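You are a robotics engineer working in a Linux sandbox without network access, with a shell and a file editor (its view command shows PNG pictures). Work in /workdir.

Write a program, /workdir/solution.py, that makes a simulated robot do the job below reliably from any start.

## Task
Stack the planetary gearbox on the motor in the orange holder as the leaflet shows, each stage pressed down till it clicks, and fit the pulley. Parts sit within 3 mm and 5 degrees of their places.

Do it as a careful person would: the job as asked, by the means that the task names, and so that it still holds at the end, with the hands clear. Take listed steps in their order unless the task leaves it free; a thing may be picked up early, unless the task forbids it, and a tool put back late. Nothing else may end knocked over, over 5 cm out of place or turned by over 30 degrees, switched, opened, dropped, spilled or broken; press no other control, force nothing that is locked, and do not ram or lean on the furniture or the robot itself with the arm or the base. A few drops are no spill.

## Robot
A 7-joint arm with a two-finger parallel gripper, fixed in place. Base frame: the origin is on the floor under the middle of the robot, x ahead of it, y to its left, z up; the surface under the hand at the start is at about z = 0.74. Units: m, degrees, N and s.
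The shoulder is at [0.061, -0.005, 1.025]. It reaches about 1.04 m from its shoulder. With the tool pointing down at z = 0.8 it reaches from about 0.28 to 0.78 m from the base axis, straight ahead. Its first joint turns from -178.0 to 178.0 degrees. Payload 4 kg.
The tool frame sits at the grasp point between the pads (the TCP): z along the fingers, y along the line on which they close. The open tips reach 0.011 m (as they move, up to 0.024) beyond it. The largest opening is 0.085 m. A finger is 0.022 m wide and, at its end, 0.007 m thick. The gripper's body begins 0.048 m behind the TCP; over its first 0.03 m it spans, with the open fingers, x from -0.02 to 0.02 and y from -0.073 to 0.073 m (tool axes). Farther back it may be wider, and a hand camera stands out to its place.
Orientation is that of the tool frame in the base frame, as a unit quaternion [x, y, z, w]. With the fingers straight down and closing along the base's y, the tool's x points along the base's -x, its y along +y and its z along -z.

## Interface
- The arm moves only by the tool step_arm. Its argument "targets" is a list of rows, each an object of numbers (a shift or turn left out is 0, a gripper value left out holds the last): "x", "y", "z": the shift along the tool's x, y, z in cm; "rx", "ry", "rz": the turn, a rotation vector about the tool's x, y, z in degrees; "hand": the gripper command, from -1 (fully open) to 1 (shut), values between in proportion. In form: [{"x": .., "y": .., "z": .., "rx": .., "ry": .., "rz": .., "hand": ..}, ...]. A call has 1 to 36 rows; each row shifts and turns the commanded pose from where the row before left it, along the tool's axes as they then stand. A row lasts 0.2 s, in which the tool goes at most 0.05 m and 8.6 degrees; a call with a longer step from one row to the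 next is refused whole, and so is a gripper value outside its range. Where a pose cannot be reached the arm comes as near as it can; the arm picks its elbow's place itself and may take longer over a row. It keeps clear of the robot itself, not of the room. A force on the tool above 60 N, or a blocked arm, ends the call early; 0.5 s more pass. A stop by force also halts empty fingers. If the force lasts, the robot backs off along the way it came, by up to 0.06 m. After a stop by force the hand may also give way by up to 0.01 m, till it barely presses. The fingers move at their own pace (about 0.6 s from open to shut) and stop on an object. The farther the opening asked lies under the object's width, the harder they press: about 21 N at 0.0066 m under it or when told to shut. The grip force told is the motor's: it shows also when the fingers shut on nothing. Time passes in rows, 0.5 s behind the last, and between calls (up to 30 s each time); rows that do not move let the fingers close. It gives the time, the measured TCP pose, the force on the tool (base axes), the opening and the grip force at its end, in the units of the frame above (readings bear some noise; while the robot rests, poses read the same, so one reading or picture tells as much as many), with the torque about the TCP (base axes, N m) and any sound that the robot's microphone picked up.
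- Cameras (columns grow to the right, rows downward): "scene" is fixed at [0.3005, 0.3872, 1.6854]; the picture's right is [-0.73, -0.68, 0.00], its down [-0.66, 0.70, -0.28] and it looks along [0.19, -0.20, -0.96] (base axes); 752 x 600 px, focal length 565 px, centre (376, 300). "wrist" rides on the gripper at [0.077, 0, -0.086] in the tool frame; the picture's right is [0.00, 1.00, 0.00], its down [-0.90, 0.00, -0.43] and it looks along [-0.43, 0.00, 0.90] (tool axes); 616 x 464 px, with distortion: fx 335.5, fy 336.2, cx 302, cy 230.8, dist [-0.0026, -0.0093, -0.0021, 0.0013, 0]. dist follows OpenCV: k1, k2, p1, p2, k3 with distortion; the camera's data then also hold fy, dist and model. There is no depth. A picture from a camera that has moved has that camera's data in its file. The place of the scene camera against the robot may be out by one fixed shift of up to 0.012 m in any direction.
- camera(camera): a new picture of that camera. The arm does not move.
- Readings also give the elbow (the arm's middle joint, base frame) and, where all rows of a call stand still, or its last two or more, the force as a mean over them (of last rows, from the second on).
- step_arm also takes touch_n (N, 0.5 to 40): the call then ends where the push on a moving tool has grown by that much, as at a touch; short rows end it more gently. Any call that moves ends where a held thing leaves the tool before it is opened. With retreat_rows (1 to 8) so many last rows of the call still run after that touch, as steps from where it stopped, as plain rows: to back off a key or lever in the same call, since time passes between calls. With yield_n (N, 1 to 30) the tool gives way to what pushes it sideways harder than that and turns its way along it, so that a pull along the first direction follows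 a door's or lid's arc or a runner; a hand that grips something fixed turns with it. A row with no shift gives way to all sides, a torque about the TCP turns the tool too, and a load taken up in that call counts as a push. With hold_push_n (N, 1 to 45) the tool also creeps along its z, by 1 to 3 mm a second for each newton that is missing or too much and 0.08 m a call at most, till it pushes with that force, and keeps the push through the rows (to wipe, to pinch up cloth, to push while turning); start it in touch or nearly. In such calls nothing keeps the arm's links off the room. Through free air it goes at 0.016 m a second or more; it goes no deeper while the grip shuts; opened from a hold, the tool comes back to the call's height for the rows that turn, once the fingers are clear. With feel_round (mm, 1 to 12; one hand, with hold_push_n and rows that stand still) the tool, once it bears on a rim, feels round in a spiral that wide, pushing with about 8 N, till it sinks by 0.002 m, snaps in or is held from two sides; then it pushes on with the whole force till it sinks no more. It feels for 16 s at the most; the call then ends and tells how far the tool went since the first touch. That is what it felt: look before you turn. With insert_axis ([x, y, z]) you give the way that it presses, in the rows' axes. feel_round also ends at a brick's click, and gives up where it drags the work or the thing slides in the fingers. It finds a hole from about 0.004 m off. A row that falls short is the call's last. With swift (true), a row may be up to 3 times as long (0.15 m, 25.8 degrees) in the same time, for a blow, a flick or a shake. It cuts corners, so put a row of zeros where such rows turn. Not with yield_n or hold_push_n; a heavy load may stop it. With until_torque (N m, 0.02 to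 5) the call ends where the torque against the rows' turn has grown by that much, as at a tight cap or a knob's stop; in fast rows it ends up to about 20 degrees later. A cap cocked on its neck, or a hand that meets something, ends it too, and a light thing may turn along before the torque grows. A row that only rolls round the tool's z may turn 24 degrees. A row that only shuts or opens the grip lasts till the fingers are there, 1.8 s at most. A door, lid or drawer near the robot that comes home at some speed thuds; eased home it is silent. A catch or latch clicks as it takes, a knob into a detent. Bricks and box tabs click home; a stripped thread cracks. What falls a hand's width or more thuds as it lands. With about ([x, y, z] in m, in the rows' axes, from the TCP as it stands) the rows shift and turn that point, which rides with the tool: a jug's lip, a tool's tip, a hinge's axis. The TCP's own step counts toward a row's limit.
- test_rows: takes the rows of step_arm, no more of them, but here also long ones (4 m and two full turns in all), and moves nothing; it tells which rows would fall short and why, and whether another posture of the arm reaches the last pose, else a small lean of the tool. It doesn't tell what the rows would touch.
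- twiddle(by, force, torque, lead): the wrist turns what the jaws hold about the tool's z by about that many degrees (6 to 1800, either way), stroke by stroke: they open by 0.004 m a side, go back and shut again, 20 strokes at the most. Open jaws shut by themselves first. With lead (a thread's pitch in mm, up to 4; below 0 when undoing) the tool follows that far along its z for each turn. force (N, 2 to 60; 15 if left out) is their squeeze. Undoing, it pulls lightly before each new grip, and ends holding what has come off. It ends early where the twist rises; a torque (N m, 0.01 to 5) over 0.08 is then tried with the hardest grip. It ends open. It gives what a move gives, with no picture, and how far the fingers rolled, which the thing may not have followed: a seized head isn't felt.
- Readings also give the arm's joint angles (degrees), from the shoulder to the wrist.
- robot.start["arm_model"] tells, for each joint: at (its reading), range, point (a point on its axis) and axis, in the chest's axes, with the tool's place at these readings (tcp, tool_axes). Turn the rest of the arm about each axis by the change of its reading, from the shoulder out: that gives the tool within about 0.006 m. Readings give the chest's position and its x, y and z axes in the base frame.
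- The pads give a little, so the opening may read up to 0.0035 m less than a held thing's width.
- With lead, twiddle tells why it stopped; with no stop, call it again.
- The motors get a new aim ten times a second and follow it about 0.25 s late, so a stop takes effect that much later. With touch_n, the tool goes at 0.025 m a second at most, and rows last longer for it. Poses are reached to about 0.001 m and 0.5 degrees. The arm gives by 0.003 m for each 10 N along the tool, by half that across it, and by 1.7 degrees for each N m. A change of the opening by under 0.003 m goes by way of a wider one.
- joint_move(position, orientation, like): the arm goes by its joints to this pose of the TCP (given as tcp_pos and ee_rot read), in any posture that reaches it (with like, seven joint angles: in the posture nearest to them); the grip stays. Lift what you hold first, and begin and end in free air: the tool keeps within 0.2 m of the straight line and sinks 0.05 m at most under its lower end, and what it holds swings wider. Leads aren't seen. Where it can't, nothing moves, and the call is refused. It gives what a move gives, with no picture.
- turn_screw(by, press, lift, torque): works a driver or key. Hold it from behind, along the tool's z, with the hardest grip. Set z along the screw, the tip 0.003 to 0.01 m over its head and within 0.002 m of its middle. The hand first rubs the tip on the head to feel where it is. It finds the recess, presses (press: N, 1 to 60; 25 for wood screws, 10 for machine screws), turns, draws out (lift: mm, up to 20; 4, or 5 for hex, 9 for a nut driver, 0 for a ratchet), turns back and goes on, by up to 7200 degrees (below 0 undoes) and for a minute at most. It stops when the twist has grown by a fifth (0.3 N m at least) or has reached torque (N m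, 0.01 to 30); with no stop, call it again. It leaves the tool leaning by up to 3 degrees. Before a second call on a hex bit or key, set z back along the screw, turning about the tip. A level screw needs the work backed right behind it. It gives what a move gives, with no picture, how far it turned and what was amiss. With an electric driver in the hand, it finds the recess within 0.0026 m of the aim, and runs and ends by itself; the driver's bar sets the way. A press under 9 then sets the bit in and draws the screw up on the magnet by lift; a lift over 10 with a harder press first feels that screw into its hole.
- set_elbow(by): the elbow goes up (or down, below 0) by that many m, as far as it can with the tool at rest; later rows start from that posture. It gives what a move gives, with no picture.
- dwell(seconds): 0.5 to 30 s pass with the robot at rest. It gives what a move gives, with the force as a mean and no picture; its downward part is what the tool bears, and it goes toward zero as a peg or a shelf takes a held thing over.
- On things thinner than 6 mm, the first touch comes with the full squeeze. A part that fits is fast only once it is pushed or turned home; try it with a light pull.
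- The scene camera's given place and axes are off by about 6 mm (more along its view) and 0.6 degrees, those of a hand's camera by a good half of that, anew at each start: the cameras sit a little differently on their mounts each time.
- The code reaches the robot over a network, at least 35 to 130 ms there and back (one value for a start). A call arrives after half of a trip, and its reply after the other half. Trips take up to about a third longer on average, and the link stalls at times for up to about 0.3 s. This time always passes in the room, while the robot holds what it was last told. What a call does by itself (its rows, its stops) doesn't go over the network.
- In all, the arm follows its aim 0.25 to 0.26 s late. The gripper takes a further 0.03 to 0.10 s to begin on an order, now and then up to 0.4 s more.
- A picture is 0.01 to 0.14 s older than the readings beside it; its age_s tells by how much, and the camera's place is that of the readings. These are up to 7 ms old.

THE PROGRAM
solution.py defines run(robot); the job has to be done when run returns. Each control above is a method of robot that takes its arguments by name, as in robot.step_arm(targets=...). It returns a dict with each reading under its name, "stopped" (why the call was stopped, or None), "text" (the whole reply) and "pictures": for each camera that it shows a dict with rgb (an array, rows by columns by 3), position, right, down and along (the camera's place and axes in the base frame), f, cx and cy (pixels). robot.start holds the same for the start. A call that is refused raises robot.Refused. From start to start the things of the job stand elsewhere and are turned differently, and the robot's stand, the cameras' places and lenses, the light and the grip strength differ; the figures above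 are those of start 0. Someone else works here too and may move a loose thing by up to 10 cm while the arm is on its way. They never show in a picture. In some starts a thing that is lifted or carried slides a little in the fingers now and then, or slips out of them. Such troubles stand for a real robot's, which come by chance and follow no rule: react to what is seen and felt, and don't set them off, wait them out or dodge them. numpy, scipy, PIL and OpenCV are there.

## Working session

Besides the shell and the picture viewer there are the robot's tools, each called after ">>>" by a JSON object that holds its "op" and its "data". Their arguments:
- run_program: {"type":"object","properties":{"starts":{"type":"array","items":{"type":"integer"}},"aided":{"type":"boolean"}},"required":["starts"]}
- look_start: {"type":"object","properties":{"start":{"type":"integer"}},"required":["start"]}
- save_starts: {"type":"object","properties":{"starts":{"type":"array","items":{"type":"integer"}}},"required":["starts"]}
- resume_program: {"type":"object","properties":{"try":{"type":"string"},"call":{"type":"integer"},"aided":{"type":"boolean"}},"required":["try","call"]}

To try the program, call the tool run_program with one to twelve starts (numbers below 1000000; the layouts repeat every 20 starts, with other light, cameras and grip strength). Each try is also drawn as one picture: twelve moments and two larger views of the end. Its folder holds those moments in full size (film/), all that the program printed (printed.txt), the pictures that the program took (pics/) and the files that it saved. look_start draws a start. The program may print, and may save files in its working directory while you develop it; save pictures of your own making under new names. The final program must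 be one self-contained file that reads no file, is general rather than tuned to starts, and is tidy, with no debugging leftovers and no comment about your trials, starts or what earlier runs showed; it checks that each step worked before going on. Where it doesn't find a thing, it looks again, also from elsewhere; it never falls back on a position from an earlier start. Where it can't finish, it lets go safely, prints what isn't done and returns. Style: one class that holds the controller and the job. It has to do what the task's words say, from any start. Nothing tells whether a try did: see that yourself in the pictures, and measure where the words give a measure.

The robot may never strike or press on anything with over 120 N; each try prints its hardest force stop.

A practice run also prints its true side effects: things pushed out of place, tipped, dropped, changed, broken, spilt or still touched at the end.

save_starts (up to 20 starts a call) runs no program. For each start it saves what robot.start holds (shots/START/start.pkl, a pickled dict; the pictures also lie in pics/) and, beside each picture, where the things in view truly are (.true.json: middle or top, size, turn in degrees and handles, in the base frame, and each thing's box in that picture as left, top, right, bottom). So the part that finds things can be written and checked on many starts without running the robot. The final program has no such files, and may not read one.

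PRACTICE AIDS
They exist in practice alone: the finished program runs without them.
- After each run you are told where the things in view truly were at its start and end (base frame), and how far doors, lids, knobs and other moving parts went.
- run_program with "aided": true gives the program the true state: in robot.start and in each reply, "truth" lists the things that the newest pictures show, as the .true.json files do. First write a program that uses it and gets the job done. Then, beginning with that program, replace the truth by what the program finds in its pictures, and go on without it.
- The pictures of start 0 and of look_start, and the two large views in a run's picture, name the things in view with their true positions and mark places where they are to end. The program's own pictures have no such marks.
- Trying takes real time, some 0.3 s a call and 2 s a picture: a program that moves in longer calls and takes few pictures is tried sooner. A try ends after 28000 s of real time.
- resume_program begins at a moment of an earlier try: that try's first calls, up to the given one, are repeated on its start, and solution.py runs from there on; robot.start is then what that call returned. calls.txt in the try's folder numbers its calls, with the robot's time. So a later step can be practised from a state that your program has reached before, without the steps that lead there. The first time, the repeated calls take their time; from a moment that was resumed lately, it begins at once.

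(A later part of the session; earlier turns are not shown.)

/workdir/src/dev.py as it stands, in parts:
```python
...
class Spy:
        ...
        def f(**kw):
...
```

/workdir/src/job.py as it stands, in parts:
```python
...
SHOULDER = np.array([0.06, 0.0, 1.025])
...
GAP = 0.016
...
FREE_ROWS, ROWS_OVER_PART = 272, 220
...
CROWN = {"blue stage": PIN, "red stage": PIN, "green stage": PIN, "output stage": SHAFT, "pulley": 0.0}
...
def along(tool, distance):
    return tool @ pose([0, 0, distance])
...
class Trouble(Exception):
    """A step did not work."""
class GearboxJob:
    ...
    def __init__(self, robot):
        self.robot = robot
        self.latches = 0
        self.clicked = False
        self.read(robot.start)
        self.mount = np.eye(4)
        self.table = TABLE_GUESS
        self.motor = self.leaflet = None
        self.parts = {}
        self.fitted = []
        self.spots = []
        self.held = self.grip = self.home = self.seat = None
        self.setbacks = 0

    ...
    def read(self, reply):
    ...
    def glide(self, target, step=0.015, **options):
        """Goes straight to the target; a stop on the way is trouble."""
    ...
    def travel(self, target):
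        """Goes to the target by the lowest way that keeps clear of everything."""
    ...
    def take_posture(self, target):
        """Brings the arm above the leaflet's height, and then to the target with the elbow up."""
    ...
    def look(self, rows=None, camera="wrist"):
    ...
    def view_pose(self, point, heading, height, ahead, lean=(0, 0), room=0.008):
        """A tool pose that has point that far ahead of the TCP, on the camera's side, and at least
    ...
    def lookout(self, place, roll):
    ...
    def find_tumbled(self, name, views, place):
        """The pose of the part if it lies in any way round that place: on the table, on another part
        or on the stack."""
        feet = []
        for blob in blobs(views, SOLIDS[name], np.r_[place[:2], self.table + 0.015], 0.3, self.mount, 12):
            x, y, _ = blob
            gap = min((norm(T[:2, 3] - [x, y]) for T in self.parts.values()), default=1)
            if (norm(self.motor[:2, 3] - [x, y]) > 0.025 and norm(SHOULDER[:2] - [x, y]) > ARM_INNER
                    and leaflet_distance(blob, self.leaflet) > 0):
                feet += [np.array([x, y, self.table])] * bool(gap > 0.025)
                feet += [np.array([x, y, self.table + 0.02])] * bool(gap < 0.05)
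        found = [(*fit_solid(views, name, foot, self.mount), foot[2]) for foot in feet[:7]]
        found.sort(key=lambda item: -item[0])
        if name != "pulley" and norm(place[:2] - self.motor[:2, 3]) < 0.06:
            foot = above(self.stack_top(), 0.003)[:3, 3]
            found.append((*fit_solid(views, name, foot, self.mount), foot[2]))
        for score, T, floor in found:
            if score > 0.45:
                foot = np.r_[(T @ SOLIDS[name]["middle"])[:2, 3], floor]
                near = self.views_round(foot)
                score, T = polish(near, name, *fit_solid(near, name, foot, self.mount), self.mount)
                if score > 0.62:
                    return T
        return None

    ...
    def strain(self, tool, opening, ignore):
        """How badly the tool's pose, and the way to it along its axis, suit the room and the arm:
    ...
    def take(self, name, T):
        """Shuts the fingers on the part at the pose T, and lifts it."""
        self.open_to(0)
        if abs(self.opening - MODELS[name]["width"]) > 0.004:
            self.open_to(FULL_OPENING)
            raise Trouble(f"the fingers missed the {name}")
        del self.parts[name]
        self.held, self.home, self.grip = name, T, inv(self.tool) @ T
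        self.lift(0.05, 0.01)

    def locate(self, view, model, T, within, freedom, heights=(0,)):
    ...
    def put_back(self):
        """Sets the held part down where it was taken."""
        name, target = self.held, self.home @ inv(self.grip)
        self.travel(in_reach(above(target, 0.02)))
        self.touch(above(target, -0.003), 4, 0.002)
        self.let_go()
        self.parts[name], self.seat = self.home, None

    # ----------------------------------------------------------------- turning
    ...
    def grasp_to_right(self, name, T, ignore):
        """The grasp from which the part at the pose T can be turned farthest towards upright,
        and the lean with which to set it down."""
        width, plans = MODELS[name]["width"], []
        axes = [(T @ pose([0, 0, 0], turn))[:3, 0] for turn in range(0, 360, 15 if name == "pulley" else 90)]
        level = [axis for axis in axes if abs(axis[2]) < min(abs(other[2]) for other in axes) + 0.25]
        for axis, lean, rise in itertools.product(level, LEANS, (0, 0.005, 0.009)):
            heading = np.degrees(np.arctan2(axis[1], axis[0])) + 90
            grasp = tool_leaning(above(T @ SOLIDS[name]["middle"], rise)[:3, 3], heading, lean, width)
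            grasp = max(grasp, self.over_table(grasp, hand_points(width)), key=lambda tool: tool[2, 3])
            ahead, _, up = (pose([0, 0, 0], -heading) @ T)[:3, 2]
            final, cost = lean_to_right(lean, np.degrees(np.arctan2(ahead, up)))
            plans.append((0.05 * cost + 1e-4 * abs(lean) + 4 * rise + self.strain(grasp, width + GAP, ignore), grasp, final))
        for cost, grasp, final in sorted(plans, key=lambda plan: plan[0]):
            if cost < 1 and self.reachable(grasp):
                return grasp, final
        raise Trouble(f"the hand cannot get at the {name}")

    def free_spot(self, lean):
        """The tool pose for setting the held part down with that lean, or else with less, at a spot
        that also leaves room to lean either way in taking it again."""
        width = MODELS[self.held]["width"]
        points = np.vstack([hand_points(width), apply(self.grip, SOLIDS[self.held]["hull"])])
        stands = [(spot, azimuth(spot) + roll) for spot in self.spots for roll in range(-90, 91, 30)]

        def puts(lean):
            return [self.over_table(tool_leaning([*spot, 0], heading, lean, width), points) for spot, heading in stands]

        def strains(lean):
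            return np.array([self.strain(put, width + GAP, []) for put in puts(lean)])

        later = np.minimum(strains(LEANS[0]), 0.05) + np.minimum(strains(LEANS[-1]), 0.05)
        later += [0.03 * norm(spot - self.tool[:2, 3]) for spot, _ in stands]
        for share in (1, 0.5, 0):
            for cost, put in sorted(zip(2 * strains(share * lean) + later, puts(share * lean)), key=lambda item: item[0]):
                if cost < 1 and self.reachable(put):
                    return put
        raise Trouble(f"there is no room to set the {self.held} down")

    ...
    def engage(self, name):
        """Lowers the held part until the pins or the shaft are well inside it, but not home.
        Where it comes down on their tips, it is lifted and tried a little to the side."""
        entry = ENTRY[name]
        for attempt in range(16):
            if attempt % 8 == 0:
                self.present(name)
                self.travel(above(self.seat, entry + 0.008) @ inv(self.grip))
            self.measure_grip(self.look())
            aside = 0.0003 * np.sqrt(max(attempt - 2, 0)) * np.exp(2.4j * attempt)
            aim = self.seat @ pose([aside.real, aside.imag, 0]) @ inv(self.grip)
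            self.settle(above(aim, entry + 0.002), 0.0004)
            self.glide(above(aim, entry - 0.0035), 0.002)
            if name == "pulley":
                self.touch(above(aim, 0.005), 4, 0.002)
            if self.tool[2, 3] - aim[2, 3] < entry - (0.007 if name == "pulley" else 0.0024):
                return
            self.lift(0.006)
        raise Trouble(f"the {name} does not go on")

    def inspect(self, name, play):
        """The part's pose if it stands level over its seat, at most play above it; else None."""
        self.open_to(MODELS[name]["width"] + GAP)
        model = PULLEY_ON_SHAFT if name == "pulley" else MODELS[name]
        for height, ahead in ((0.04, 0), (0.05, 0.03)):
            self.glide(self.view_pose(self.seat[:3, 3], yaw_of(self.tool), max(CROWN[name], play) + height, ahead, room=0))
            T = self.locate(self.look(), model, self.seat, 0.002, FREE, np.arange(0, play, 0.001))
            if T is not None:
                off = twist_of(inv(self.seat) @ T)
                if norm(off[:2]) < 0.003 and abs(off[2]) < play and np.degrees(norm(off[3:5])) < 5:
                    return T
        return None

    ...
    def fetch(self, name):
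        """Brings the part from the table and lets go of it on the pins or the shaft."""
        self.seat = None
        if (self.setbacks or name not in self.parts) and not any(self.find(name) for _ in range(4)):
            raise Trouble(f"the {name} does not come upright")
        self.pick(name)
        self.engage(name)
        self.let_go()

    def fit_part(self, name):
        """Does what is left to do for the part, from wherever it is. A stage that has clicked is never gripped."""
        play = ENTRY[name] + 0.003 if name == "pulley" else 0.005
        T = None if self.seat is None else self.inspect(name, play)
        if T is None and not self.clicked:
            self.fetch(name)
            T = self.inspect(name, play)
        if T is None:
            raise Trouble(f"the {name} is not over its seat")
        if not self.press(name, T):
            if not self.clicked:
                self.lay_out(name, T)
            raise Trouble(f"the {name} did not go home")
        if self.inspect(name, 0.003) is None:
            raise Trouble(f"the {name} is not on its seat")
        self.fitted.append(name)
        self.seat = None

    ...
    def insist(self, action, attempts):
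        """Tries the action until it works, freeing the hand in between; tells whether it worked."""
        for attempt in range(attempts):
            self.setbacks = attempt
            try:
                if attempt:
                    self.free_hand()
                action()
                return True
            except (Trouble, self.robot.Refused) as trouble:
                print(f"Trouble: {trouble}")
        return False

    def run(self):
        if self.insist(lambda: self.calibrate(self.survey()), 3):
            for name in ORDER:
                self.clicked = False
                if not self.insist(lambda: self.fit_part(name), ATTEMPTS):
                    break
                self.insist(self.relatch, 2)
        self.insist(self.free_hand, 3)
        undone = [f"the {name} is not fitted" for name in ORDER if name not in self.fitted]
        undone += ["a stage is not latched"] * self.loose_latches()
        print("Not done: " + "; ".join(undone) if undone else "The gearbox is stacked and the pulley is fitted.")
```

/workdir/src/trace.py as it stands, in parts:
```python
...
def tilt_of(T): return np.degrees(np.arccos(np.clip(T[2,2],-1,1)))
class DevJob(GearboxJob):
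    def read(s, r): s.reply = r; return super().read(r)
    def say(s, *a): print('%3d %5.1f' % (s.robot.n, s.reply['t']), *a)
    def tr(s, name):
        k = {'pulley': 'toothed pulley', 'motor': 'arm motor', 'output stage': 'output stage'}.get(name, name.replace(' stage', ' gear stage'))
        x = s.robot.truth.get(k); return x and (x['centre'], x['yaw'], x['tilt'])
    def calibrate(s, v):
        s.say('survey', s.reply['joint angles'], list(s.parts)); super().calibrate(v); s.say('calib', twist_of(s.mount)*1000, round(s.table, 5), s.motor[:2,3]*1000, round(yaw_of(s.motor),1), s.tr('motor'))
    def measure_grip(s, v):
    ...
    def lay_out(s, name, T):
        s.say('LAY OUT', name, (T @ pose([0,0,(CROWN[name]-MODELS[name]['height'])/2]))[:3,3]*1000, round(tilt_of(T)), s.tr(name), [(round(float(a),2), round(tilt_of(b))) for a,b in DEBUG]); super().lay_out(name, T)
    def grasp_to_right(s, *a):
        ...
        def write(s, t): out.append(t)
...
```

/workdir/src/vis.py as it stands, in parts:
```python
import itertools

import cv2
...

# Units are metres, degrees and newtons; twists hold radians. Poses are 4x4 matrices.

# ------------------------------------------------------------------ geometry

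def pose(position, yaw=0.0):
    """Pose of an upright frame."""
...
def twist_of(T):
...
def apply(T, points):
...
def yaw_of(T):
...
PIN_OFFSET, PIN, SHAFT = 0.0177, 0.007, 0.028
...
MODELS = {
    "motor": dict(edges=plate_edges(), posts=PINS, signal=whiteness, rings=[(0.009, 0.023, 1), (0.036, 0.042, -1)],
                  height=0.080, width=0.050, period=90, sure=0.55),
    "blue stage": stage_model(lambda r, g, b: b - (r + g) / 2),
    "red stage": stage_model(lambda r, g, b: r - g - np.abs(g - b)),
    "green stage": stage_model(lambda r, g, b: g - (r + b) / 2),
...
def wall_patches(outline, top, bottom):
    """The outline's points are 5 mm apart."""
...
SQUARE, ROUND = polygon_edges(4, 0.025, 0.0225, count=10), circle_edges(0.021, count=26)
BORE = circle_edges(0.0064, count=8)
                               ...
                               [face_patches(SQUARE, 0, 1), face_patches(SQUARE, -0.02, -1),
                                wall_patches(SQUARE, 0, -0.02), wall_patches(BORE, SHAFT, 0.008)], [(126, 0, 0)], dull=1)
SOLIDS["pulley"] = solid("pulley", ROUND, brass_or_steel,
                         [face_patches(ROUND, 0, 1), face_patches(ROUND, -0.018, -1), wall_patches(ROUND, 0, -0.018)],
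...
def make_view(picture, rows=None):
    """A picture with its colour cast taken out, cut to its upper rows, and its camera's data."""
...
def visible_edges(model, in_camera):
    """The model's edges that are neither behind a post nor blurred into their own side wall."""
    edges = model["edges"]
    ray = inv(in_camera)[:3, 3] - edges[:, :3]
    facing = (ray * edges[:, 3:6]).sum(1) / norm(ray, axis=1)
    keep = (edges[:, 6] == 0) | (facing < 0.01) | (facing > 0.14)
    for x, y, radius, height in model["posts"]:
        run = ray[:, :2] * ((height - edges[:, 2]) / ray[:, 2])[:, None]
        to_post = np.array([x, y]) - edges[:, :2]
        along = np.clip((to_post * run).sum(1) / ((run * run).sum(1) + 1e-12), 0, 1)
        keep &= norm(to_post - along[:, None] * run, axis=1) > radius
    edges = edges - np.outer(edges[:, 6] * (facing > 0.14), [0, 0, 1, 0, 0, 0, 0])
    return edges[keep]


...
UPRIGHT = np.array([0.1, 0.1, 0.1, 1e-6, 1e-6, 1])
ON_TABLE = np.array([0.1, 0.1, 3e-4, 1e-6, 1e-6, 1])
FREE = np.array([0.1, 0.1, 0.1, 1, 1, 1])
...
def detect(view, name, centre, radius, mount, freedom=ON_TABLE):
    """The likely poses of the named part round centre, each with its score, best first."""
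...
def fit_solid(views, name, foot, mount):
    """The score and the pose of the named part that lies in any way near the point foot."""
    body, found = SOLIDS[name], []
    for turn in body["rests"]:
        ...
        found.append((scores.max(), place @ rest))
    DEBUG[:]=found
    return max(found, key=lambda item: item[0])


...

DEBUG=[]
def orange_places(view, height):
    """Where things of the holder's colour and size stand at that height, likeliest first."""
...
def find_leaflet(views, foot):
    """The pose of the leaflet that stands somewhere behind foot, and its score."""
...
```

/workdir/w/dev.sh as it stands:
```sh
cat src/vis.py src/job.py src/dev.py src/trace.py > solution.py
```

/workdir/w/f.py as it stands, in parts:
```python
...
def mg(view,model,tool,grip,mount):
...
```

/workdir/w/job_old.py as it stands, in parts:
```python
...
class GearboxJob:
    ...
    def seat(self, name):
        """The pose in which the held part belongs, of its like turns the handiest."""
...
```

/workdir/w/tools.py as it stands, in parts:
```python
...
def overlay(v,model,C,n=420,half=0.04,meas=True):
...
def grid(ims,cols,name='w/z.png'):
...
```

```bash
cd /workdir && sed -i 's/self.touch(above(aim, 0.005), 4, 0.002)/self.touch(above(aim, 0.005), 2.5, 0.001)/' src/job.py && sed -n '/pick pulley/,$p' runs/023_start25/trace.txt | cut -c1-140 | head -32; for s in 22 23 24; do grep -B2 -A2 "not where it was" runs/023_start$s/trace.txt | cut -c1-130; done; cat > w/g.py <<'E'
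import sys,pickle,glob; sys.path.insert(0,'w')
run=sys.argv[1]; sys.argv=['x']
exec(open('w/f.py').read().split('allv=[]')[0])
L=pickle.load(open(run+'/log.pkl','rb'))
ims=[]
for tag,d in L:
    if d['held']=='pulley' and tag.split('/')[0] in('present','engage') and len(ims)<6:
        v=make_view(d['pictures']['wrist']); G=d['tool']@d['grip']; m=MODELS[d['held']]
        S,T,s,T2,s2=mg(v,m,d['tool'],d['grip'],d['mount'])
        print(d['n'],s,s2,twist_of(inv(G)@S)*D,twist_of(inv(G)@T)*D,[(x['centre'],x['yaw'],x['tilt']) for x in d['truth'] if 'pul' in x['name']],T[:3,3]*1000,yaw_of(T))
        for P in (G,T): ims.append(overlay(v,m,inv(v['T']@d['mount'])@P,420,0.035))
grid(ims,2)
E
python3 w/g.py runs/023_start25
```

```text
217 336.7 pick pulley
226 350.8   locate [ 0.23 -0.26 -0.02  0.    0.   -1.21]
226 350.8   take [-29.5, 45.1, -16.8, 100.3, 19.7, 37.5, -22.3] [0.2, 0.2, -0.9]
228 354.8  picked roll -5 force 44 [-32.2, 40.1, -21.0, 98.3, 19.1, 45.0, -21.7]
Trouble: the pulley does not sit in the fingers as it should
231 359.4 RECOVER 0.0414 [ 378.7 -204.3  953.7]
234 368.2   touch 4 True 14.5
235 369.2   put [ 510.1 -151.3  777.6] roll -6 [-30.2, 43.9, -18.1, 100.0, 20.6, 39.0, -23.3] [0.0, 0.6, 0.2]
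240 376.8 found True pulley [ 511.31 -151.13  757.9 ] ([0.511, -0.152, 0.749], 77.0, 0)
240 376.8 pick pulley
249 389.4   locate [ 0.13  0.18 -0.06 -0.    0.   -0.25]
249 389.4   take [-25.6, 44.4, -10.5, 99.9, 12.1, 36.8, -4.6] [-0.4, -0.2, 0.2]
251 392.9  picked roll 6 force 45 [-26.5, 39.1, -11.7, 98.5, 10.6, 43.4, -3.3]
Trouble: stopped in row 8: the held thing left the tool; the commanded pose is now the measured one
253 396.7 RECOVER 0.0002 [ 484.7 -168.2  948.2]
259 404.0 found True pulley [ 488.87 -162.47  757.91] ([0.489, -0.163, 0.749], 83.0, 0)
259 404.0 pick pulley
268 419.4   locate [-0.24  0.15  0.12 -0.    0.    0.56]
268 419.4   take [-44.6, 49.2, -37.2, 102.6, 41.9, 43.2, 81.3] [-0.5, 0.5, 0.0]
270 423.4  picked roll 117 force 45 [-46.7, 44.7, -41.1, 100.7, 37.4, 49.4, 84.8]
273 431.8  grip [-1.68  0.07 10.6 ] moved [-2.6 -0.4  2.1] [ 3.05 -1.62 -3.72]
273 431.8   locate [-0.03  0.16  0.1   0.   -0.   -0.34]
273 431.8  present roll -31 [-0.03  0.16 -0.34]
275 435.9  grip [-1.   -0.97  8.89] moved [ 0.68 -1.04 -1.71] [-2.65  1.07  3.45]
281 446.8   touch 4 False 0.4
281 446.8   IN   [ 0.26  0.34  5.39 -0.23  0.11 -0.4 ] F [-1.43 -1.53  0.24]
285 450.5   locate [-0.06 -0.16 -0.71  0.02  2.12  0.09]
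285 450.5  inspect True ([0.403, -0.247, 0.893], -17.0, 0)
289 459.5   touch 8 True 12.3
293 463.4   locate [-0.18 -0.21 -0.29  0.62  1.53  0.42]
293 463.4  inspect True ([0.403, -0.247, 0.893], -17.0, 0)
293 463.4 RECOVER 0.0583 [ 402.9 -245.7  944.6]
135 209.4  inspect True ([0.26, -0.51, 0.885], 180.0, 0)
135 209.4 pick pulley
Trouble: the pulley is not where it was
138 214.4 RECOVER 0.0584 [ 394.  -370.7  829.3]
143 223.6 found True pulley [ 438.07 -512.73  757.96] ([0.437, -0.513, 0.749], -24.0, 0)
204 358.9 found True output stage [ 287.92 -418.43  759.75] ([0.289, -0.418, 0.764], -121.0, 0)
204 358.9 pick output stage
Trouble: the output stage is not where it was
207 363.5 RECOVER 0.0666 [ 240.7 -390.9  828.8]
212 371.9 found True output stage [ 301.07 -511.78  759.77] ([0.301, -0.511, 0.764], -124.0, 0)
111 166.3  inspect True ([0.31, -0.56, 0.854], 0.0, 0)
111 166.3 pick output stage
Trouble: the output stage is not where it was
114 170.8 RECOVER 0.0664 [  93.8 -519.3  828.5]
119 179.6 found True output stage [  83.57 -473.04  759.13] ([0.083, -0.473, 0.764], -34.0, 0)
231 0.15151515151515152 0.10204081632653061 [-3.3  6.1  8.  -2.1 -2.1 -0. ] [-2.2  5.7  9.4  0.8 -2.7  1.1] [([0.379, -0.205, 0.925], 40.0, 0)] [ 378.3 -197.7  955. ] -15.722572795474075
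273 0.6326530612244898 0.673469387755102 [-0.8 -2.8 -2.1 -5.8  1.6  0. ] [-1.1 -2.4 -2.1 -0.7  3.4  3.7] [([0.378, -0.2, 0.938], -76.0, 0)] [ 377.  -197.9  945.1] -133.5058906505405
275 0.826530612244898 0.826530612244898 [-1.   0.3  0.9 -0.   0.   0. ] [-0.9  1.   1.7  0.3 -2.8 -3.5] [([0.404, -0.246, 0.929], -20.0, 3)] [ 402.6 -244.6  936.8] -80.85286575700907
```

View /workdir/w/z.png

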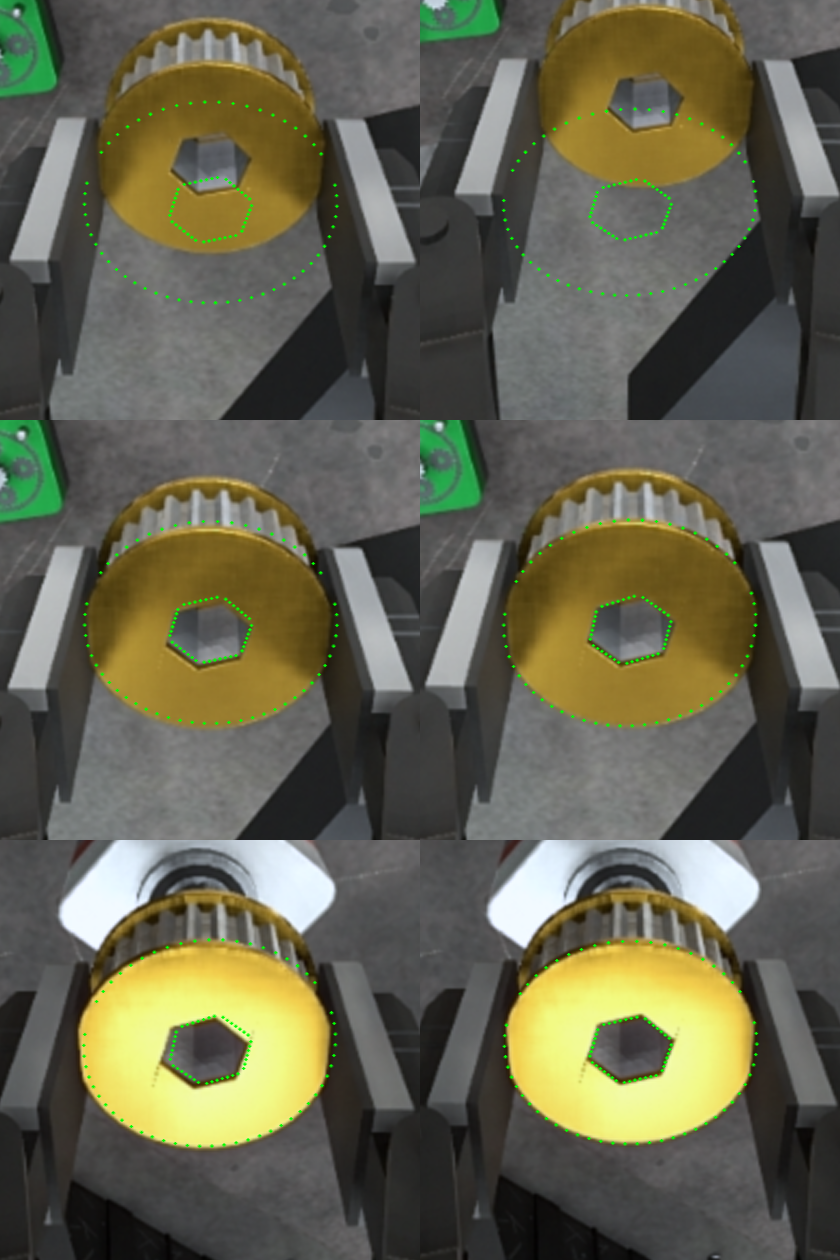

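```bash
cd /workdir && cp src/job.py w/job_027.py && cp src/vis.py w/vis_027.py && python3 - <<'E'
s=open('src/vis.py').read()
s=s.replace('''import itertools
''','''"""Stacks the planetary gearbox on its motor, clicks each stage home and fits the pulley.

The wrist camera is calibrated on the motor, and the parts are found by fitting models of their edges.
Each part is measured in the fingers, set on its pins or shaft, let go, pressed with the finger tips
and looked at again. A part that is moved or slips away is sought anew, and turned upright if need be.

Units are metres, degrees and newtons; twists hold radians. Poses are 4x4 matrices.
"""

import itertools
''',1)
s=s.replace('''# Units are metres, degrees and newtons; twists hold radians. Poses are 4x4 matrices.

''','')
s=s.replace("    DEBUG[:]=found\n","").replace("DEBUG=[]\n","")
s=s.replace('''        along = np.clip((to_post * run).sum(1) / ((run * run).sum(1) + 1e-12), 0, 1)
        keep &= norm(to_post - along[:, None] * run, axis=1) > radius''','''        share = np.clip((to_post * run).sum(1) / ((run * run).sum(1) + 1e-12), 0, 1)
        keep &= norm(to_post - share[:, None] * run, axis=1) > radius''')
s=s.replace('''                                wall_patches(SQUARE, 0, -0.02), wall_patches(BORE, SHAFT, 0.008)], [(126, 0, 0)], dull=1)''','''                                wall_patches(SQUARE, 0, -0.02), wall_patches(BORE, SHAFT, 0.008)],
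                               [(126, 0, 0)], dull=1)''')
open('src/vis.py','w').write(s)
s=open('src/trace.py').read()
s=s.replace(", [(round(float(a),2), round(tilt_of(b))) for a,b in DEBUG])",")")
s=s.replace("class DevJob(","_fl = find_leaflet\ndef find_leaflet(*a):\n    r = _fl(*a); print('leaflet', round(r[1], 2), r[0][:2,3]*1000, round(yaw_of(r[0]))); return r\nclass DevJob(")
open('src/trace.py','w').write(s)

s=open('src/job.py').read()
s=s.replace('''        self.held, self.home, self.grip = name, T, inv(self.tool) @ T
''','''        self.held, self.home, self.grip = name, T, inv(self.tool) @ T
        self.seat, self.clicked = None, False
''')
s=s.replace("        self.parts[name], self.seat = self.home, None\n","        self.parts[name], self.seat = self.home, None\n")
s=s.replace('''        self.seat = None
        if (self.setbacks or''','''        if (self.setbacks or''')
s=s.replace("        if T is None and not self.clicked:\n","        if T is None:\n")
s=s.replace('''        if name != "pulley" and norm(place[:2] - self.motor[:2, 3]) < 0.06:''','''        if name != "pulley" and not self.clicked and norm(place[:2] - self.motor[:2, 3]) < 0.06:''')
s=s.replace("                self.clicked = False\n                if not self.insist","                if not self.insist")
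s=s.replace('''            self.glide(self.view_pose(self.seat[:3, 3], yaw_of(self.tool), max(CROWN[name], play) + height, ahead, room=0))
''','''            height += max(CROWN[name], play)
            self.travel(self.view_pose(self.seat[:3, 3], yaw_of(self.tool), height, ahead, room=0))
''')
s=s.replace("except (Trouble, self.robot.Refused) as trouble:","except (Trouble, ValueError, self.robot.Refused) as trouble:")
open('src/job.py','w').write(s)
E
awk 'length>120{print FILENAME": "FNR": "length}' src/vis.py src/job.py; sed -n '/^class Trouble/,$p' src/job.py | sed -n '1,175p' >/dev/null; sed -n '/def survey/,/def calibrate/p;/# -* fitting/,$p' src/job.py
```

```text
src/job.py: 324: 133
src/job.py: 330: 122
src/job.py: 522: 125
src/job.py: 544: 122
    def survey(self):
        """Finds the motor, the leaflet and the loose parts from above, and gives the views."""
        scene = make_view(self.robot.start["pictures"]["scene"])
        places = orange_places(scene, self.table + 0.03)[:2] + [apply(pose(SHOULDER, a), [0.5, 0, 0]) for a in (0, -45, 45, -90, 90)]
        for place in places:
            self.take_posture(self.lookout(place, 0))
            views = [self.look(FREE_ROWS)]
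            found = [item for holder in orange_places(views[0], self.table + 0.03)[:2]
                     for item in detect(views[0], "motor", [*holder[:2], self.table + MODELS["motor"]["height"]], 0.06,
                                        self.mount, UPRIGHT * [1, 1, 0.03, 1, 1, 1]) if item[0] > MODELS["motor"]["sure"]]
            if found:
                break
        else:
            raise Trouble("the motor in the orange holder was not found")
        self.motor = max(found, key=lambda item: item[0])[1]
        for roll in (-50, 50):
            self.travel(self.lookout(self.motor[:3, 3], roll))
            views.append(self.look(FREE_ROWS))
        self.leaflet, _ = find_leaflet([scene] + views, np.r_[self.motor[:2, 3], self.table])
        for view in views:
            self.note_parts(without_leaflet(view, self.leaflet, self.mount), self.motor[:3, 3], 0.42,
                            [name for name in LOOSE if name not in self.parts])
        return views

    def calibrate(self, views):
    # ----------------------------------------------------------------- fitting

    def seat_for(self, name):
        """The pose in which the held part belongs: of its like turns the handiest."""
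        def merit(seat):
            tool = above(seat, 0.03) @ inv(self.grip)
            return min(self.clearance([tool, tool @ BESIDE], self.opening, ["stack"]), 0.02) - roll_cost(tool)

        turns = range(0, 360, 60 if name == "pulley" else 180)
        return max((self.stack_top() @ pose([0, 0, RISE[name]], turn) for turn in turns), key=merit)

    def present(self, name):
        """Holds the part beside the stack, and measures both in one view to learn the part's seat."""
        self.carry(above(self.seat_for(name), ENTRY[name] + 0.02) @ inv(self.grip) @ BESIDE)
        view = self.look()
        self.measure_grip(view)
        top = self.locate(dict(view, rgb=view["rgb"][:ROWS_OVER_PART]), MODELS[["motor", *self.fitted][-1]],
                          self.stack_top(), 0.004, ON_TABLE)
        if top is None:
            raise Trouble("the top of the stack is not where it was")
        self.motor = pose([*top[:2, 3], self.motor[2, 3]], yaw_of(top))
        self.seat = self.seat_for(name)

    def engage(self, name):
        """Lowers the held part until the pins or the shaft are well inside it, but not home.
        Where it comes down on their tips, it is lifted and tried a little to the side."""
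        entry = ENTRY[name]
        for attempt in range(16):
            if attempt % 8 == 0:
                self.present(name)
                self.travel(above(self.seat, entry + 0.008) @ inv(self.grip))
            self.measure_grip(self.look())
            aside = 0.0003 * np.sqrt(max(attempt - 2, 0)) * np.exp(2.4j * attempt)
            aim = self.seat @ pose([aside.real, aside.imag, 0]) @ inv(self.grip)
            self.settle(above(aim, entry + 0.002), 0.0004)
            self.glide(above(aim, entry - 0.0035), 0.002)
            if name == "pulley":
                self.touch(above(aim, 0.005), 2.5, 0.001)
            if self.tool[2, 3] - aim[2, 3] < entry - (0.007 if name == "pulley" else 0.0024):
                return
            self.lift(0.006)
        raise Trouble(f"the {name} does not go on")

    def inspect(self, name, play):
        """The part's pose if it stands level over its seat, at most play above it; else None."""
        self.open_to(MODELS[name]["width"] + GAP)
        model = PULLEY_ON_SHAFT if name == "pulley" else MODELS[name]
        for height, ahead in ((0.04, 0), (0.05, 0.03)):
            height += max(CROWN[name], play)
            self.travel(self.view_pose(self.seat[:3, 3], yaw_of(self.tool), height, ahead, room=0))
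            T = self.locate(self.look(), model, self.seat, 0.002, FREE, np.arange(0, play, 0.001))
            if T is not None:
                off = twist_of(inv(self.seat) @ T)
                if norm(off[:2]) < 0.003 and abs(off[2]) < play and np.degrees(norm(off[3:5])) < 5:
                    return T
        return None

    def press(self, name, T):
        """Presses the part at the pose T with the finger tips, and tells if it went home: a stage
        in its middle, till it clicks; the pulley on both sides of the shaft."""
        self.open_to(0.018 if name == "pulley" else 0)
        home = tool_down(above(self.seat, CROWN[name] + tip_reach(self.opening))[:3, 3], yaw_of(self.tool))
        self.settle(above(home, max(T[2, 3] - self.seat[2, 3], 0.005 * (name == "pulley")) + 0.006), 0.0015)
        self.touch(above(home, -0.004), 2, 0.0006)
        for force in (3.5, 4.5, 6, 8, 12, 20):
            self.step([{}] * 6, hold_push_n=force)
            seated = self.tool[2, 3] - home[2, 3] < 0.002 and (name == "pulley" or self.clicked)
            if seated:
                break
        self.lift(0.015)
        return seated

    def fetch(self, name):
        """Brings the part from the table and lets go of it on the pins or the shaft."""
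        if (self.setbacks or name not in self.parts) and not any(self.find(name) for _ in range(4)):
            raise Trouble(f"the {name} does not come upright")
        self.pick(name)
        self.engage(name)
        self.let_go()

    def fit_part(self, name):
        """Does what is left to do for the part, from wherever it is. A stage that has clicked is never gripped."""
        play = ENTRY[name] + 0.003 if name == "pulley" else 0.005
        T = None if self.seat is None else self.inspect(name, play)
        if T is None:
            self.fetch(name)
            T = self.inspect(name, play)
        if T is None:
            raise Trouble(f"the {name} is not over its seat")
        if not self.press(name, T):
            if not self.clicked:
                self.lay_out(name, T)
            raise Trouble(f"the {name} did not go home")
        if self.inspect(name, 0.003) is None:
            raise Trouble(f"the {name} is not on its seat")
        self.fitted.append(name)
        self.seat = None

    def loose_latches(self):
        return max(0, len([name for name in self.fitted if name != "pulley"]) - self.latches)

    def relatch(self):
        """While a latch is open, bears down on the wall of each stage in turn with a leaning finger tip."""
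        for level in range(len(self.fitted[:3])):
            if not self.loose_latches():
                return
            walls = [self.motor @ pose([0, 0, 0.015 + 0.02 * level], turn) @ pose([-0.025, 0, 0]) @ FLIP
                     for turn in range(0, 360, 90)]
            tools = [wall @ nudge(np.radians([0, 0, 0, 0, 40, 0])) @ pose([-0.011, 0, -tip_reach(0)]) for wall in walls]
            tool = min(tools, key=lambda T: self.strain(along(T, -0.02), 0, []))
            self.open_to(0)
            self.travel(along(tool, -0.05))
            self.glide(along(tool, -0.008), 0.008, touch_n=6)
            self.touch(along(tool, 0.006), 2, 0.0006)
            shut = self.latches
            for force in (5, 6, 8, 10):
                if self.latches == shut:
                    self.step([{}] * 6, hold_push_n=force)
            self.glide(along(tool, -0.05), 0.008)
        if self.loose_latches():
            raise Trouble("a stage has come unlatched")

    # --------------------------------------------------------------------- job

    def free_hand(self):
        """Sets down what the hand still holds, and draws it back."""
        name = self.held
        if name and abs(self.opening - MODELS[name]["width"]) < 0.004:
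            self.lift(0.03)
            self.put_back()
        elif name:
            self.parts[name] = pose([*self.tool[:2, 3], self.table + MODELS[name]["height"]])
            self.let_go()
        self.glide(in_reach(along(self.tool, -0.05)))

    def insist(self, action, attempts):
        """Tries the action until it works, freeing the hand in between; tells whether it worked."""
        for attempt in range(attempts):
            self.setbacks = attempt
            try:
                if attempt:
                    self.free_hand()
                action()
                return True
            except (Trouble, ValueError, self.robot.Refused) as trouble:
                print(f"Trouble: {trouble}")
        return False

    def run(self):
        if self.insist(lambda: self.calibrate(self.survey()), 3):
            for name in ORDER:
                if not self.insist(lambda: self.fit_part(name), ATTEMPTS):
                    break
                self.insist(self.relatch, 2)
        self.insist(self.free_hand, 3)
        undone = [f"the {name} is not fitted" for name in ORDER if name not in self.fitted]
        undone += ["a stage is not latched"] * self.loose_latches()
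        print("Not done: " + "; ".join(undone) if undone else "The gearbox is stacked and the pulley is fitted.")
```

```bash
cd /workdir && python3 - <<'E'
s=open('src/job.py').read()
a=s.index("    def survey(self):"); b=s.index("        for roll in (-50, 50):")
s=s[:a]+'''    def find_motor(self, scene):
        """Seeks the motor over orange things and then all round the robot, and gives the view that shows it."""
        model, face = MODELS["motor"], self.table + MODELS["motor"]["height"]
        around = [apply(pose(SHOULDER, turn), [0.5, 0, 0]) for turn in (0, -45, 45, -90, 90)]
        for place in orange_places(scene, self.table + 0.03)[:2] + around:
            self.take_posture(self.lookout(place, 0))
            view = self.look(FREE_ROWS)
            found = [item for holder in orange_places(view, self.table + 0.03)[:2]
                     for item in detect(view, "motor", [*holder[:2], face], 0.06, self.mount, NEAR_TABLE)]
            score, T = max(found, key=lambda item: item[0], default=(0, None))
            if score > model["sure"]:
                self.motor = T
                return view
        raise Trouble("the motor in the orange holder was not found")

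    def survey(self):
        """Finds the motor, the leaflet and the loose parts from above, and gives the views."""
        scene = make_view(self.robot.start["pictures"]["scene"])
        views = [self.find_motor(scene)]
'''+s[b:]
s=s.replace('''            plans.append((0.05 * cost + 1e-4 * abs(lean) + 4 * rise + self.strain(grasp, width + GAP, ignore), grasp, final))
''','''            cost = 0.05 * cost + 1e-4 * abs(lean) + 4 * rise + self.strain(grasp, width + GAP, ignore)
            plans.append((cost, grasp, final))
''')
s=s.replace('''            for cost, put in sorted(zip(2 * strains(share * lean) + later, puts(share * lean)), key=lambda item: item[0]):
''','''            costs = 2 * strains(share * lean) + later
            for cost, put in sorted(zip(costs, puts(share * lean)), key=lambda item: item[0]):
''')
s=s.replace('''        """Does what is left to do for the part, from wherever it is. A stage that has clicked is never gripped."""''','''        """Does what is left to do for the part, from wherever it is."""''')
s=s.replace('''        """Presses the part at the pose T with the finger tips, and tells if it went home: a stage
        in its middle, till it clicks; the pulley on both sides of the shaft."""''','''        """Presses the part at the pose T with the finger tips, and tells if it went home: a stage
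        in its middle, till it clicks; the pulley on both sides of the shaft. The force is raised
        in small steps, since a hard push or a grip levers the lower latches open."""''')
open('src/job.py','w').write(s)
s=open('src/vis.py').read()
s=s.replace("ON_TABLE = np","NEAR_TABLE = np.array([0.1, 0.1, 3e-3, 1e-6, 1e-6, 1])\nON_TABLE = np")
open('src/vis.py','w').write(s)
E
awk 'length>120{print FILENAME": "FNR": "length}' src/vis.py src/job.py; sh w/dev.sh; python3 -c "import solution"; python3 -m pyflakes solution.py 2>&1 | head
```

```text
python3.13: No module named pyflakes
```

>>> {"op": "run_program", "data": {"starts": [36,37,38,39,41,43,45,47,48,51,55,58], "aided": true}}

```text
start 36: the program ran to its end; ended at 1574 s after 543 calls; force stops 0; side effects: none; picture: runs/028_start36/film.png
truly, at the start (base frame, m): toothed pulley middle [0.29, 0.592, 0.749], turned 81.0 degrees; blue gear stage middle [0.307, 0.455, 0.753], turned -147.0 degrees; red gear stage middle [0.504, 0.366, 0.753], turned -152.0 degrees; output stage middle [0.636, 0.379, 0.764], turned -157.0 degrees; green gear stage middle [0.365, 0.375, 0.753], turned -8.0 degrees
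truly, at the end (base frame, m): toothed pulley middle [0.29, 0.592, 0.749], turned 81.0 degrees; blue gear stage middle [0.489, 0.46, 0.834], turned 180.0 degrees; red gear stage middle [0.489, 0.46, 0.854], turned 0.0 degrees; output stage middle [0.489, 0.46, 0.885], turned 180.0 degrees; arm motor middle [0.489, 0.46, 0.785], turned 0.0 degrees
misses 4 layouts 0 sounds ['snap', 'snap', 'snap']
Trouble: the pulley was not found
Trouble: the pulley was not found
Trouble: the pulley was not found
Trouble: the pulley was not found
Trouble: the pulley was not found
Trouble: the pulley was not found
Trouble: the pulley was not found
Trouble: the pulley was not found
Trouble: the pulley was not found
Trouble: the pulley was not found
Not done: the pulley is not fitted

start 37: the program ran to its end; ended at 262 s after 165 calls; force stops 0; side effects: none; picture: runs/028_start37/film.png
truly, at the start (base frame, m): toothed pulley middle [0.439, 0.424, 0.749], turned -152.0 degrees; blue gear stage middle [0.513, 0.343, 0.753], turned -120.0 degrees; red gear stage middle [0.654, 0.119, 0.753], turned -2.0 degrees; output stage middle [0.524, 0.192, 0.764], turned 8.0 degrees; green gear stage middle [0.453, 0.29, 0.753], turned -53.0 degrees; arm motor middle [0.601, 0.262, 0.785], turned -45.0 degrees
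truly, at the end (base frame, m): toothed pulley middle [0.601, 0.261, 0.893], turned -164.0 degrees; blue gear stage middle [0.601, 0.261, 0.834], turned 136.0 degrees; red gear stage middle [0.601, 0.261, 0.854], turned -44.0 degrees; output stage middle [0.601, 0.261, 0.885], turned -44.0 degrees; arm motor middle [0.601, 0.261, 0.785], turned -44.0 degrees; planetary gearbox leaflet middle [0.741, 0.374, 0.873], turned -48.0 degrees; green gear stage middle [0.453, 0.29, 0.753], turned -53.0 degrees
misses 1 layouts 0 sounds ['snap', 'snap', 'snap']
The gearbox is stacked and the pulley is fitted.

start 38: the program ran to its end; ended at 273 s after 167 calls; force stops 0; side effects: none; picture: runs/028_start38/film.png
truly, at the start (base frame, m): toothed pulley middle [0.551, -0.353, 0.749], turned -80.0 degrees; blue gear stage middle [0.322, -0.342, 0.753], turned -42.0 degrees; red gear stage middle [0.211, -0.483, 0.753], turned -168.0 degrees; output stage middle [0.195, -0.394, 0.764], turned 48.0 degrees; green gear stage middle [0.435, -0.375, 0.753], turned 172.0 degrees; arm motor middle [0.31, -0.46, 0.785], turned -180.0 degrees
truly, at the end (base frame, m): toothed pulley middle [0.31, -0.46, 0.893], turned -120.0 degrees; blue gear stage middle [0.31, -0.46, 0.834], turned 0.0 degrees; red gear stage middle [0.31, -0.46, 0.854], turned 0.0 degrees; output stage middle [0.31, -0.46, 0.885], turned 180.0 degrees; arm motor middle [0.31, -0.46, 0.785], turned -180.0 degrees; planetary gearbox leaflet middle [0.328, -0.648, 0.873], turned -180.0 degrees; green gear stage middle [0.435, -0.375, 0.753], turned 172.0 degrees
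misses 3 layouts 0 sounds ['snap', 'snap', 'snap']
The gearbox is stacked and the pulley is fitted.

start 39: the program ran to its end; ended at 332 s after 206 calls; force stops 0; side effects: none; picture: runs/028_start39/film.png
truly, at the start (base frame, m): toothed pulley middle [0.239, -0.432, 0.749], turned 102.0 degrees; blue gear stage middle [0.489, -0.431, 0.753], turned 150.0 degrees; red gear stage middle [0.117, -0.515, 0.753], turned -138.0 degrees; output stage middle [0.149, -0.389, 0.764], turned -45.0 degrees; arm motor middle [0.26, -0.51, 0.785], turned -180.0 degrees; planetary gearbox leaflet middle [0.208, -0.702, 0.873], turned -180.0 degrees
truly, at the end (base frame, m): toothed pulley middle [0.26, -0.51, 0.893], turned 61.0 degrees; blue gear stage middle [0.26, -0.51, 0.834], turned 180.0 degrees; red gear stage middle [0.26, -0.51, 0.854], turned 0.0 degrees; output stage middle [0.26, -0.51, 0.885], turned 0.0 degrees; arm motor middle [0.26, -0.51, 0.785], turned 180.0 degrees; planetary gearbox leaflet middle [0.208, -0.702, 0.873], turned -180.0 degrees; green gear stage middle [0.385, -0.425, 0.753], turned 172.0 degrees
misses 0 layouts 0 sounds ['snap', 'snap', 'snap']
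Trouble: stopped in row 8: the held thing left the tool; the commanded pose is now the measured one
Trouble: stopped in row 3: the held thing left the tool; the commanded pose is now the measured one
Trouble: stopped in row 8: the held thing left the tool; the commanded pose is now the measured one
The gearbox is stacked and the pulley is fitted.

start 41: the program ran to its end; ended at 267 s after 168 calls; force stops 0; side effects: none; picture: runs/028_start41/film.png
truly, at the start (base frame, m): toothed pulley middle [0.563, -0.127, 0.749], turned 158.0 degrees; blue gear stage middle [0.568, 0.013, 0.753], turned 24.0 degrees; red gear stage middle [0.281, -0.256, 0.753], turned -67.0 degrees; output stage middle [0.189, -0.371, 0.764], turned -122.0 degrees; arm motor middle [0.438, -0.212, 0.785], turned -135.0 degrees; planetary gearbox leaflet middle [0.562, -0.337, 0.873], turned -136.0 degrees
truly, at the end (base frame, m): toothed pulley middle [0.439, -0.212, 0.893], turned 104.0 degrees; blue gear stage middle [0.438, -0.212, 0.834], turned 44.0 degrees; red gear stage middle [0.438, -0.212, 0.854], turned 44.0 degrees; output stage middle [0.438, -0.212, 0.885], turned -136.0 degrees; arm motor middle [0.438, -0.212, 0.785], turned -136.0 degrees; planetary gearbox leaflet middle [0.562, -0.337, 0.873], turned -136.0 degrees; green gear stage middle [0.467, -0.064, 0.753], turned -143.0 degrees
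misses 4 layouts 0 sounds ['snap', 'snap', 'snap']
The gearbox is stacked and the pulley is fitted.

start 43: the program ran to its end; ended at 302 s after 192 calls; force stops 0; side effects: none; picture: runs/028_start43/film.png
truly, at the start (base frame, m): toothed pulley middle [0.635, -0.188, 0.749], turned -158.0 degrees; blue gear stage middle [0.369, -0.271, 0.753], turned 62.0 degrees; red gear stage middle [0.411, -0.407, 0.753], turned 29.0 degrees; output stage middle [0.296, -0.42, 0.764], turned 59.0 degrees; arm motor middle [0.474, -0.318, 0.785], turned -135.0 degrees; green gear stage middle [0.502, -0.17, 0.753], turned -143.0 degrees; planetary gearbox leaflet middle [0.652, -0.396, 0.873], turned -134.0 degrees
truly, at the end (base frame, m): toothed pulley middle [0.474, -0.319, 0.893], turned 165.0 degrees; blue gear stage middle [0.474, -0.319, 0.834], turned 45.0 degrees; red gear stage middle [0.474, -0.319, 0.854], turned -135.0 degrees; output stage middle [0.474, -0.319, 0.885], turned 45.0 degrees; arm motor middle [0.474, -0.319, 0.785], turned -135.0 degrees; planetary gearbox leaflet middle [0.652, -0.396, 0.873], turned -134.0 degrees; green gear stage middle [0.502, -0.17, 0.753], turned -143.0 degrees
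misses 7 layouts 0 sounds ['snap', 'snap', 'snap']
The gearbox is stacked and the pulley is fitted.

start 45: the program ran to its end; ended at 238 s after 147 calls; force stops 0; side effects: none; picture: runs/028_start45/film.png
truly, at the start (base frame, m): toothed pulley middle [0.51, -0.151, 0.749], turned 80.0 degrees; blue gear stage middle [0.318, -0.362, 0.753], turned -19.0 degrees; red gear stage middle [0.173, -0.337, 0.753], turned 74.0 degrees; output stage middle [0.284, -0.273, 0.764], turned 88.0 degrees; arm motor middle [0.403, -0.248, 0.785], turned -135.0 degrees; planetary gearbox leaflet middle [0.522, -0.406, 0.873], turned -136.0 degrees; green gear stage middle [0.431, -0.099, 0.753], turned -143.0 degrees
truly, at the end (base frame, m): toothed pulley middle [0.403, -0.248, 0.893], turned 44.0 degrees; blue gear stage middle [0.403, -0.248, 0.834], turned 44.0 degrees; red gear stage middle [0.403, -0.248, 0.854], turned -136.0 degrees; output stage middle [0.403, -0.248, 0.885], turned -136.0 degrees; arm motor middle [0.403, -0.248, 0.785], turned -136.0 degrees; planetary gearbox leaflet middle [0.522, -0.406, 0.873], turned -136.0 degrees; green gear stage middle [0.431, -0.099, 0.753], turned -143.0 degrees
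misses 1 layouts 0 sounds ['snap', 'snap', 'snap']
The gearbox is stacked and the pulley is fitted.

start 47: the program ran to its end; ended at 257 s after 158 calls; force stops 0; side effects: none; picture: runs/028_start47/film.png
truly, at the start (base frame, m): toothed pulley middle [0.354, 0.4, 0.749], turned -164.0 degrees; blue gear stage middle [0.507, 0.419, 0.753], turned 140.0 degrees; red gear stage middle [0.578, 0.168, 0.753], turned -12.0 degrees; output stage middle [0.69, 0.213, 0.764], turned 179.0 degrees
truly, at the end (base frame, m): toothed pulley middle [0.601, 0.333, 0.893], turned -165.0 degrees; blue gear stage middle [0.601, 0.333, 0.834], turned 135.0 degrees; red gear stage middle [0.601, 0.333, 0.854], turned -45.0 degrees; output stage middle [0.601, 0.333, 0.885], turned 135.0 degrees; arm motor middle [0.601, 0.333, 0.785], turned -45.0 degrees; planetary gearbox leaflet middle [0.681, 0.505, 0.873], turned -46.0 degrees; green gear stage middle [0.453, 0.361, 0.753], turned -53.0 degrees
misses 0 layouts 0 sounds ['snap', 'snap', 'snap']
The gearbox is stacked and the pulley is fitted.

start 48: the program ran to its end; ended at 278 s after 170 calls; force stops 0; side effects: none; picture: runs/028_start48/film.png
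truly, at the start (base frame, m): toothed pulley middle [0.538, 0.212, 0.749], turned -166.0 degrees; blue gear stage middle [0.334, 0.428, 0.753], turned -117.0 degrees; red gear stage middle [0.579, 0.134, 0.753], turned 54.0 degrees; output stage middle [0.734, 0.167, 0.764], turned -119.0 degrees
truly, at the end (base frame, m): toothed pulley middle [0.531, 0.332, 0.893], turned -104.0 degrees; blue gear stage middle [0.531, 0.332, 0.834], turned 135.0 degrees; red gear stage middle [0.531, 0.332, 0.854], turned -45.0 degrees; output stage middle [0.531, 0.332, 0.885], turned -45.0 degrees; arm motor middle [0.531, 0.332, 0.785], turned -45.0 degrees; planetary gearbox leaflet middle [0.59, 0.491, 0.873], turned -46.0 degrees; green gear stage middle [0.382, 0.361, 0.753], turned -53.0 degrees
misses 3 layouts 0 sounds ['snap', 'snap', 'snap']
The gearbox is stacked and the pulley is fitted.

start 51: the program ran to its end; ended at 250 s after 152 calls; force stops 0; side effects: none; picture: runs/028_start51/film.png
truly, at the start (base frame, m): toothed pulley middle [0.578, -0.057, 0.749], turned 176.0 degrees; blue gear stage middle [0.426, -0.19, 0.753], turned 6.0 degrees; red gear stage middle [0.398, -0.381, 0.753], turned -16.0 degrees; output stage middle [0.302, -0.476, 0.764], turned -12.0 degrees; arm motor middle [0.509, -0.283, 0.785], turned -135.0 degrees
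truly, at the end (base frame, m): toothed pulley middle [0.509, -0.282, 0.893], turned 106.0 degrees; blue gear stage middle [0.509, -0.282, 0.834], turned 44.0 degrees; red gear stage middle [0.509, -0.282, 0.854], turned 44.0 degrees; output stage middle [0.509, -0.282, 0.885], turned 45.0 degrees; arm motor middle [0.509, -0.282, 0.785], turned -136.0 degrees; planetary gearbox leaflet middle [0.623, -0.409, 0.873], turned -140.0 degrees; green gear stage middle [0.537, -0.134, 0.753], turned -143.0 degrees
misses 1 layouts 0 sounds ['snap', 'snap', 'snap']
The gearbox is stacked and the pulley is fitted.

start 55: the program ran to its end; ended at 266 s after 173 calls; force stops 0; side effects: none; picture: runs/028_start55/film.png
truly, at the start (base frame, m): toothed pulley middle [0.55, -0.114, 0.749], turned -98.0 degrees; blue gear stage middle [0.419, -0.253, 0.753], turned -59.0 degrees; red gear stage middle [0.263, -0.376, 0.753], turned 153.0 degrees; output stage middle [0.364, -0.309, 0.764], turned -145.0 degrees; arm motor middle [0.474, -0.318, 0.785], turned -135.0 degrees; planetary gearbox leaflet middle [0.587, -0.411, 0.873], turned -134.0 degrees; green gear stage middle [0.502, -0.17, 0.753], turned -143.0 degrees
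truly, at the end (base frame, m): toothed pulley middle [0.474, -0.318, 0.893], turned -135.0 degrees; blue gear stage middle [0.474, -0.318, 0.834], turned 46.0 degrees; red gear stage middle [0.474, -0.318, 0.854], turned -134.0 degrees; output stage middle [0.474, -0.318, 0.885], turned -134.0 degrees; arm motor middle [0.474, -0.318, 0.785], turned -134.0 degrees; planetary gearbox leaflet middle [0.587, -0.411, 0.873], turned -134.0 degrees; green gear stage middle [0.502, -0.17, 0.753], turned -143.0 degrees
misses 3 layouts 0 sounds ['snap', 'snap', 'snap']
The gearbox is stacked and the pulley is fitted.

start 58: the program ran to its end; ended at 287 s after 173 calls; force stops 0; side effects: none; picture: runs/028_start58/film.png
truly, at the start (base frame, m): toothed pulley middle [0.551, -0.353, 0.749], turned -80.0 degrees; blue gear stage middle [0.322, -0.342, 0.753], turned -42.0 degrees; red gear stage middle [0.211, -0.483, 0.753], turned -168.0 degrees; output stage middle [0.195, -0.394, 0.764], turned 48.0 degrees; arm motor middle [0.31, -0.46, 0.785], turned -180.0 degrees; green gear stage middle [0.435, -0.375, 0.753], turned 172.0 degrees; planetary gearbox leaflet middle [0.328, -0.648, 0.873], turned -180.0 degrees
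truly, at the end (base frame, m): toothed pulley middle [0.31, -0.46, 0.893], turned -121.0 degrees; blue gear stage middle [0.31, -0.46, 0.834], turned -1.0 degrees; red gear stage middle [0.31, -0.46, 0.854], turned -1.0 degrees; output stage middle [0.31, -0.46, 0.885], turned 179.0 degrees; arm motor middle [0.31, -0.46, 0.785], turned 179.0 degrees; planetary gearbox leaflet middle [0.328, -0.648, 0.873], turned -180.0 degrees; green gear stage middle [0.435, -0.375, 0.753], turned 172.0 degrees
misses 3 layouts 0 sounds ['snap', 'snap', 'snap']
The gearbox is stacked and the pulley is fitted.
```

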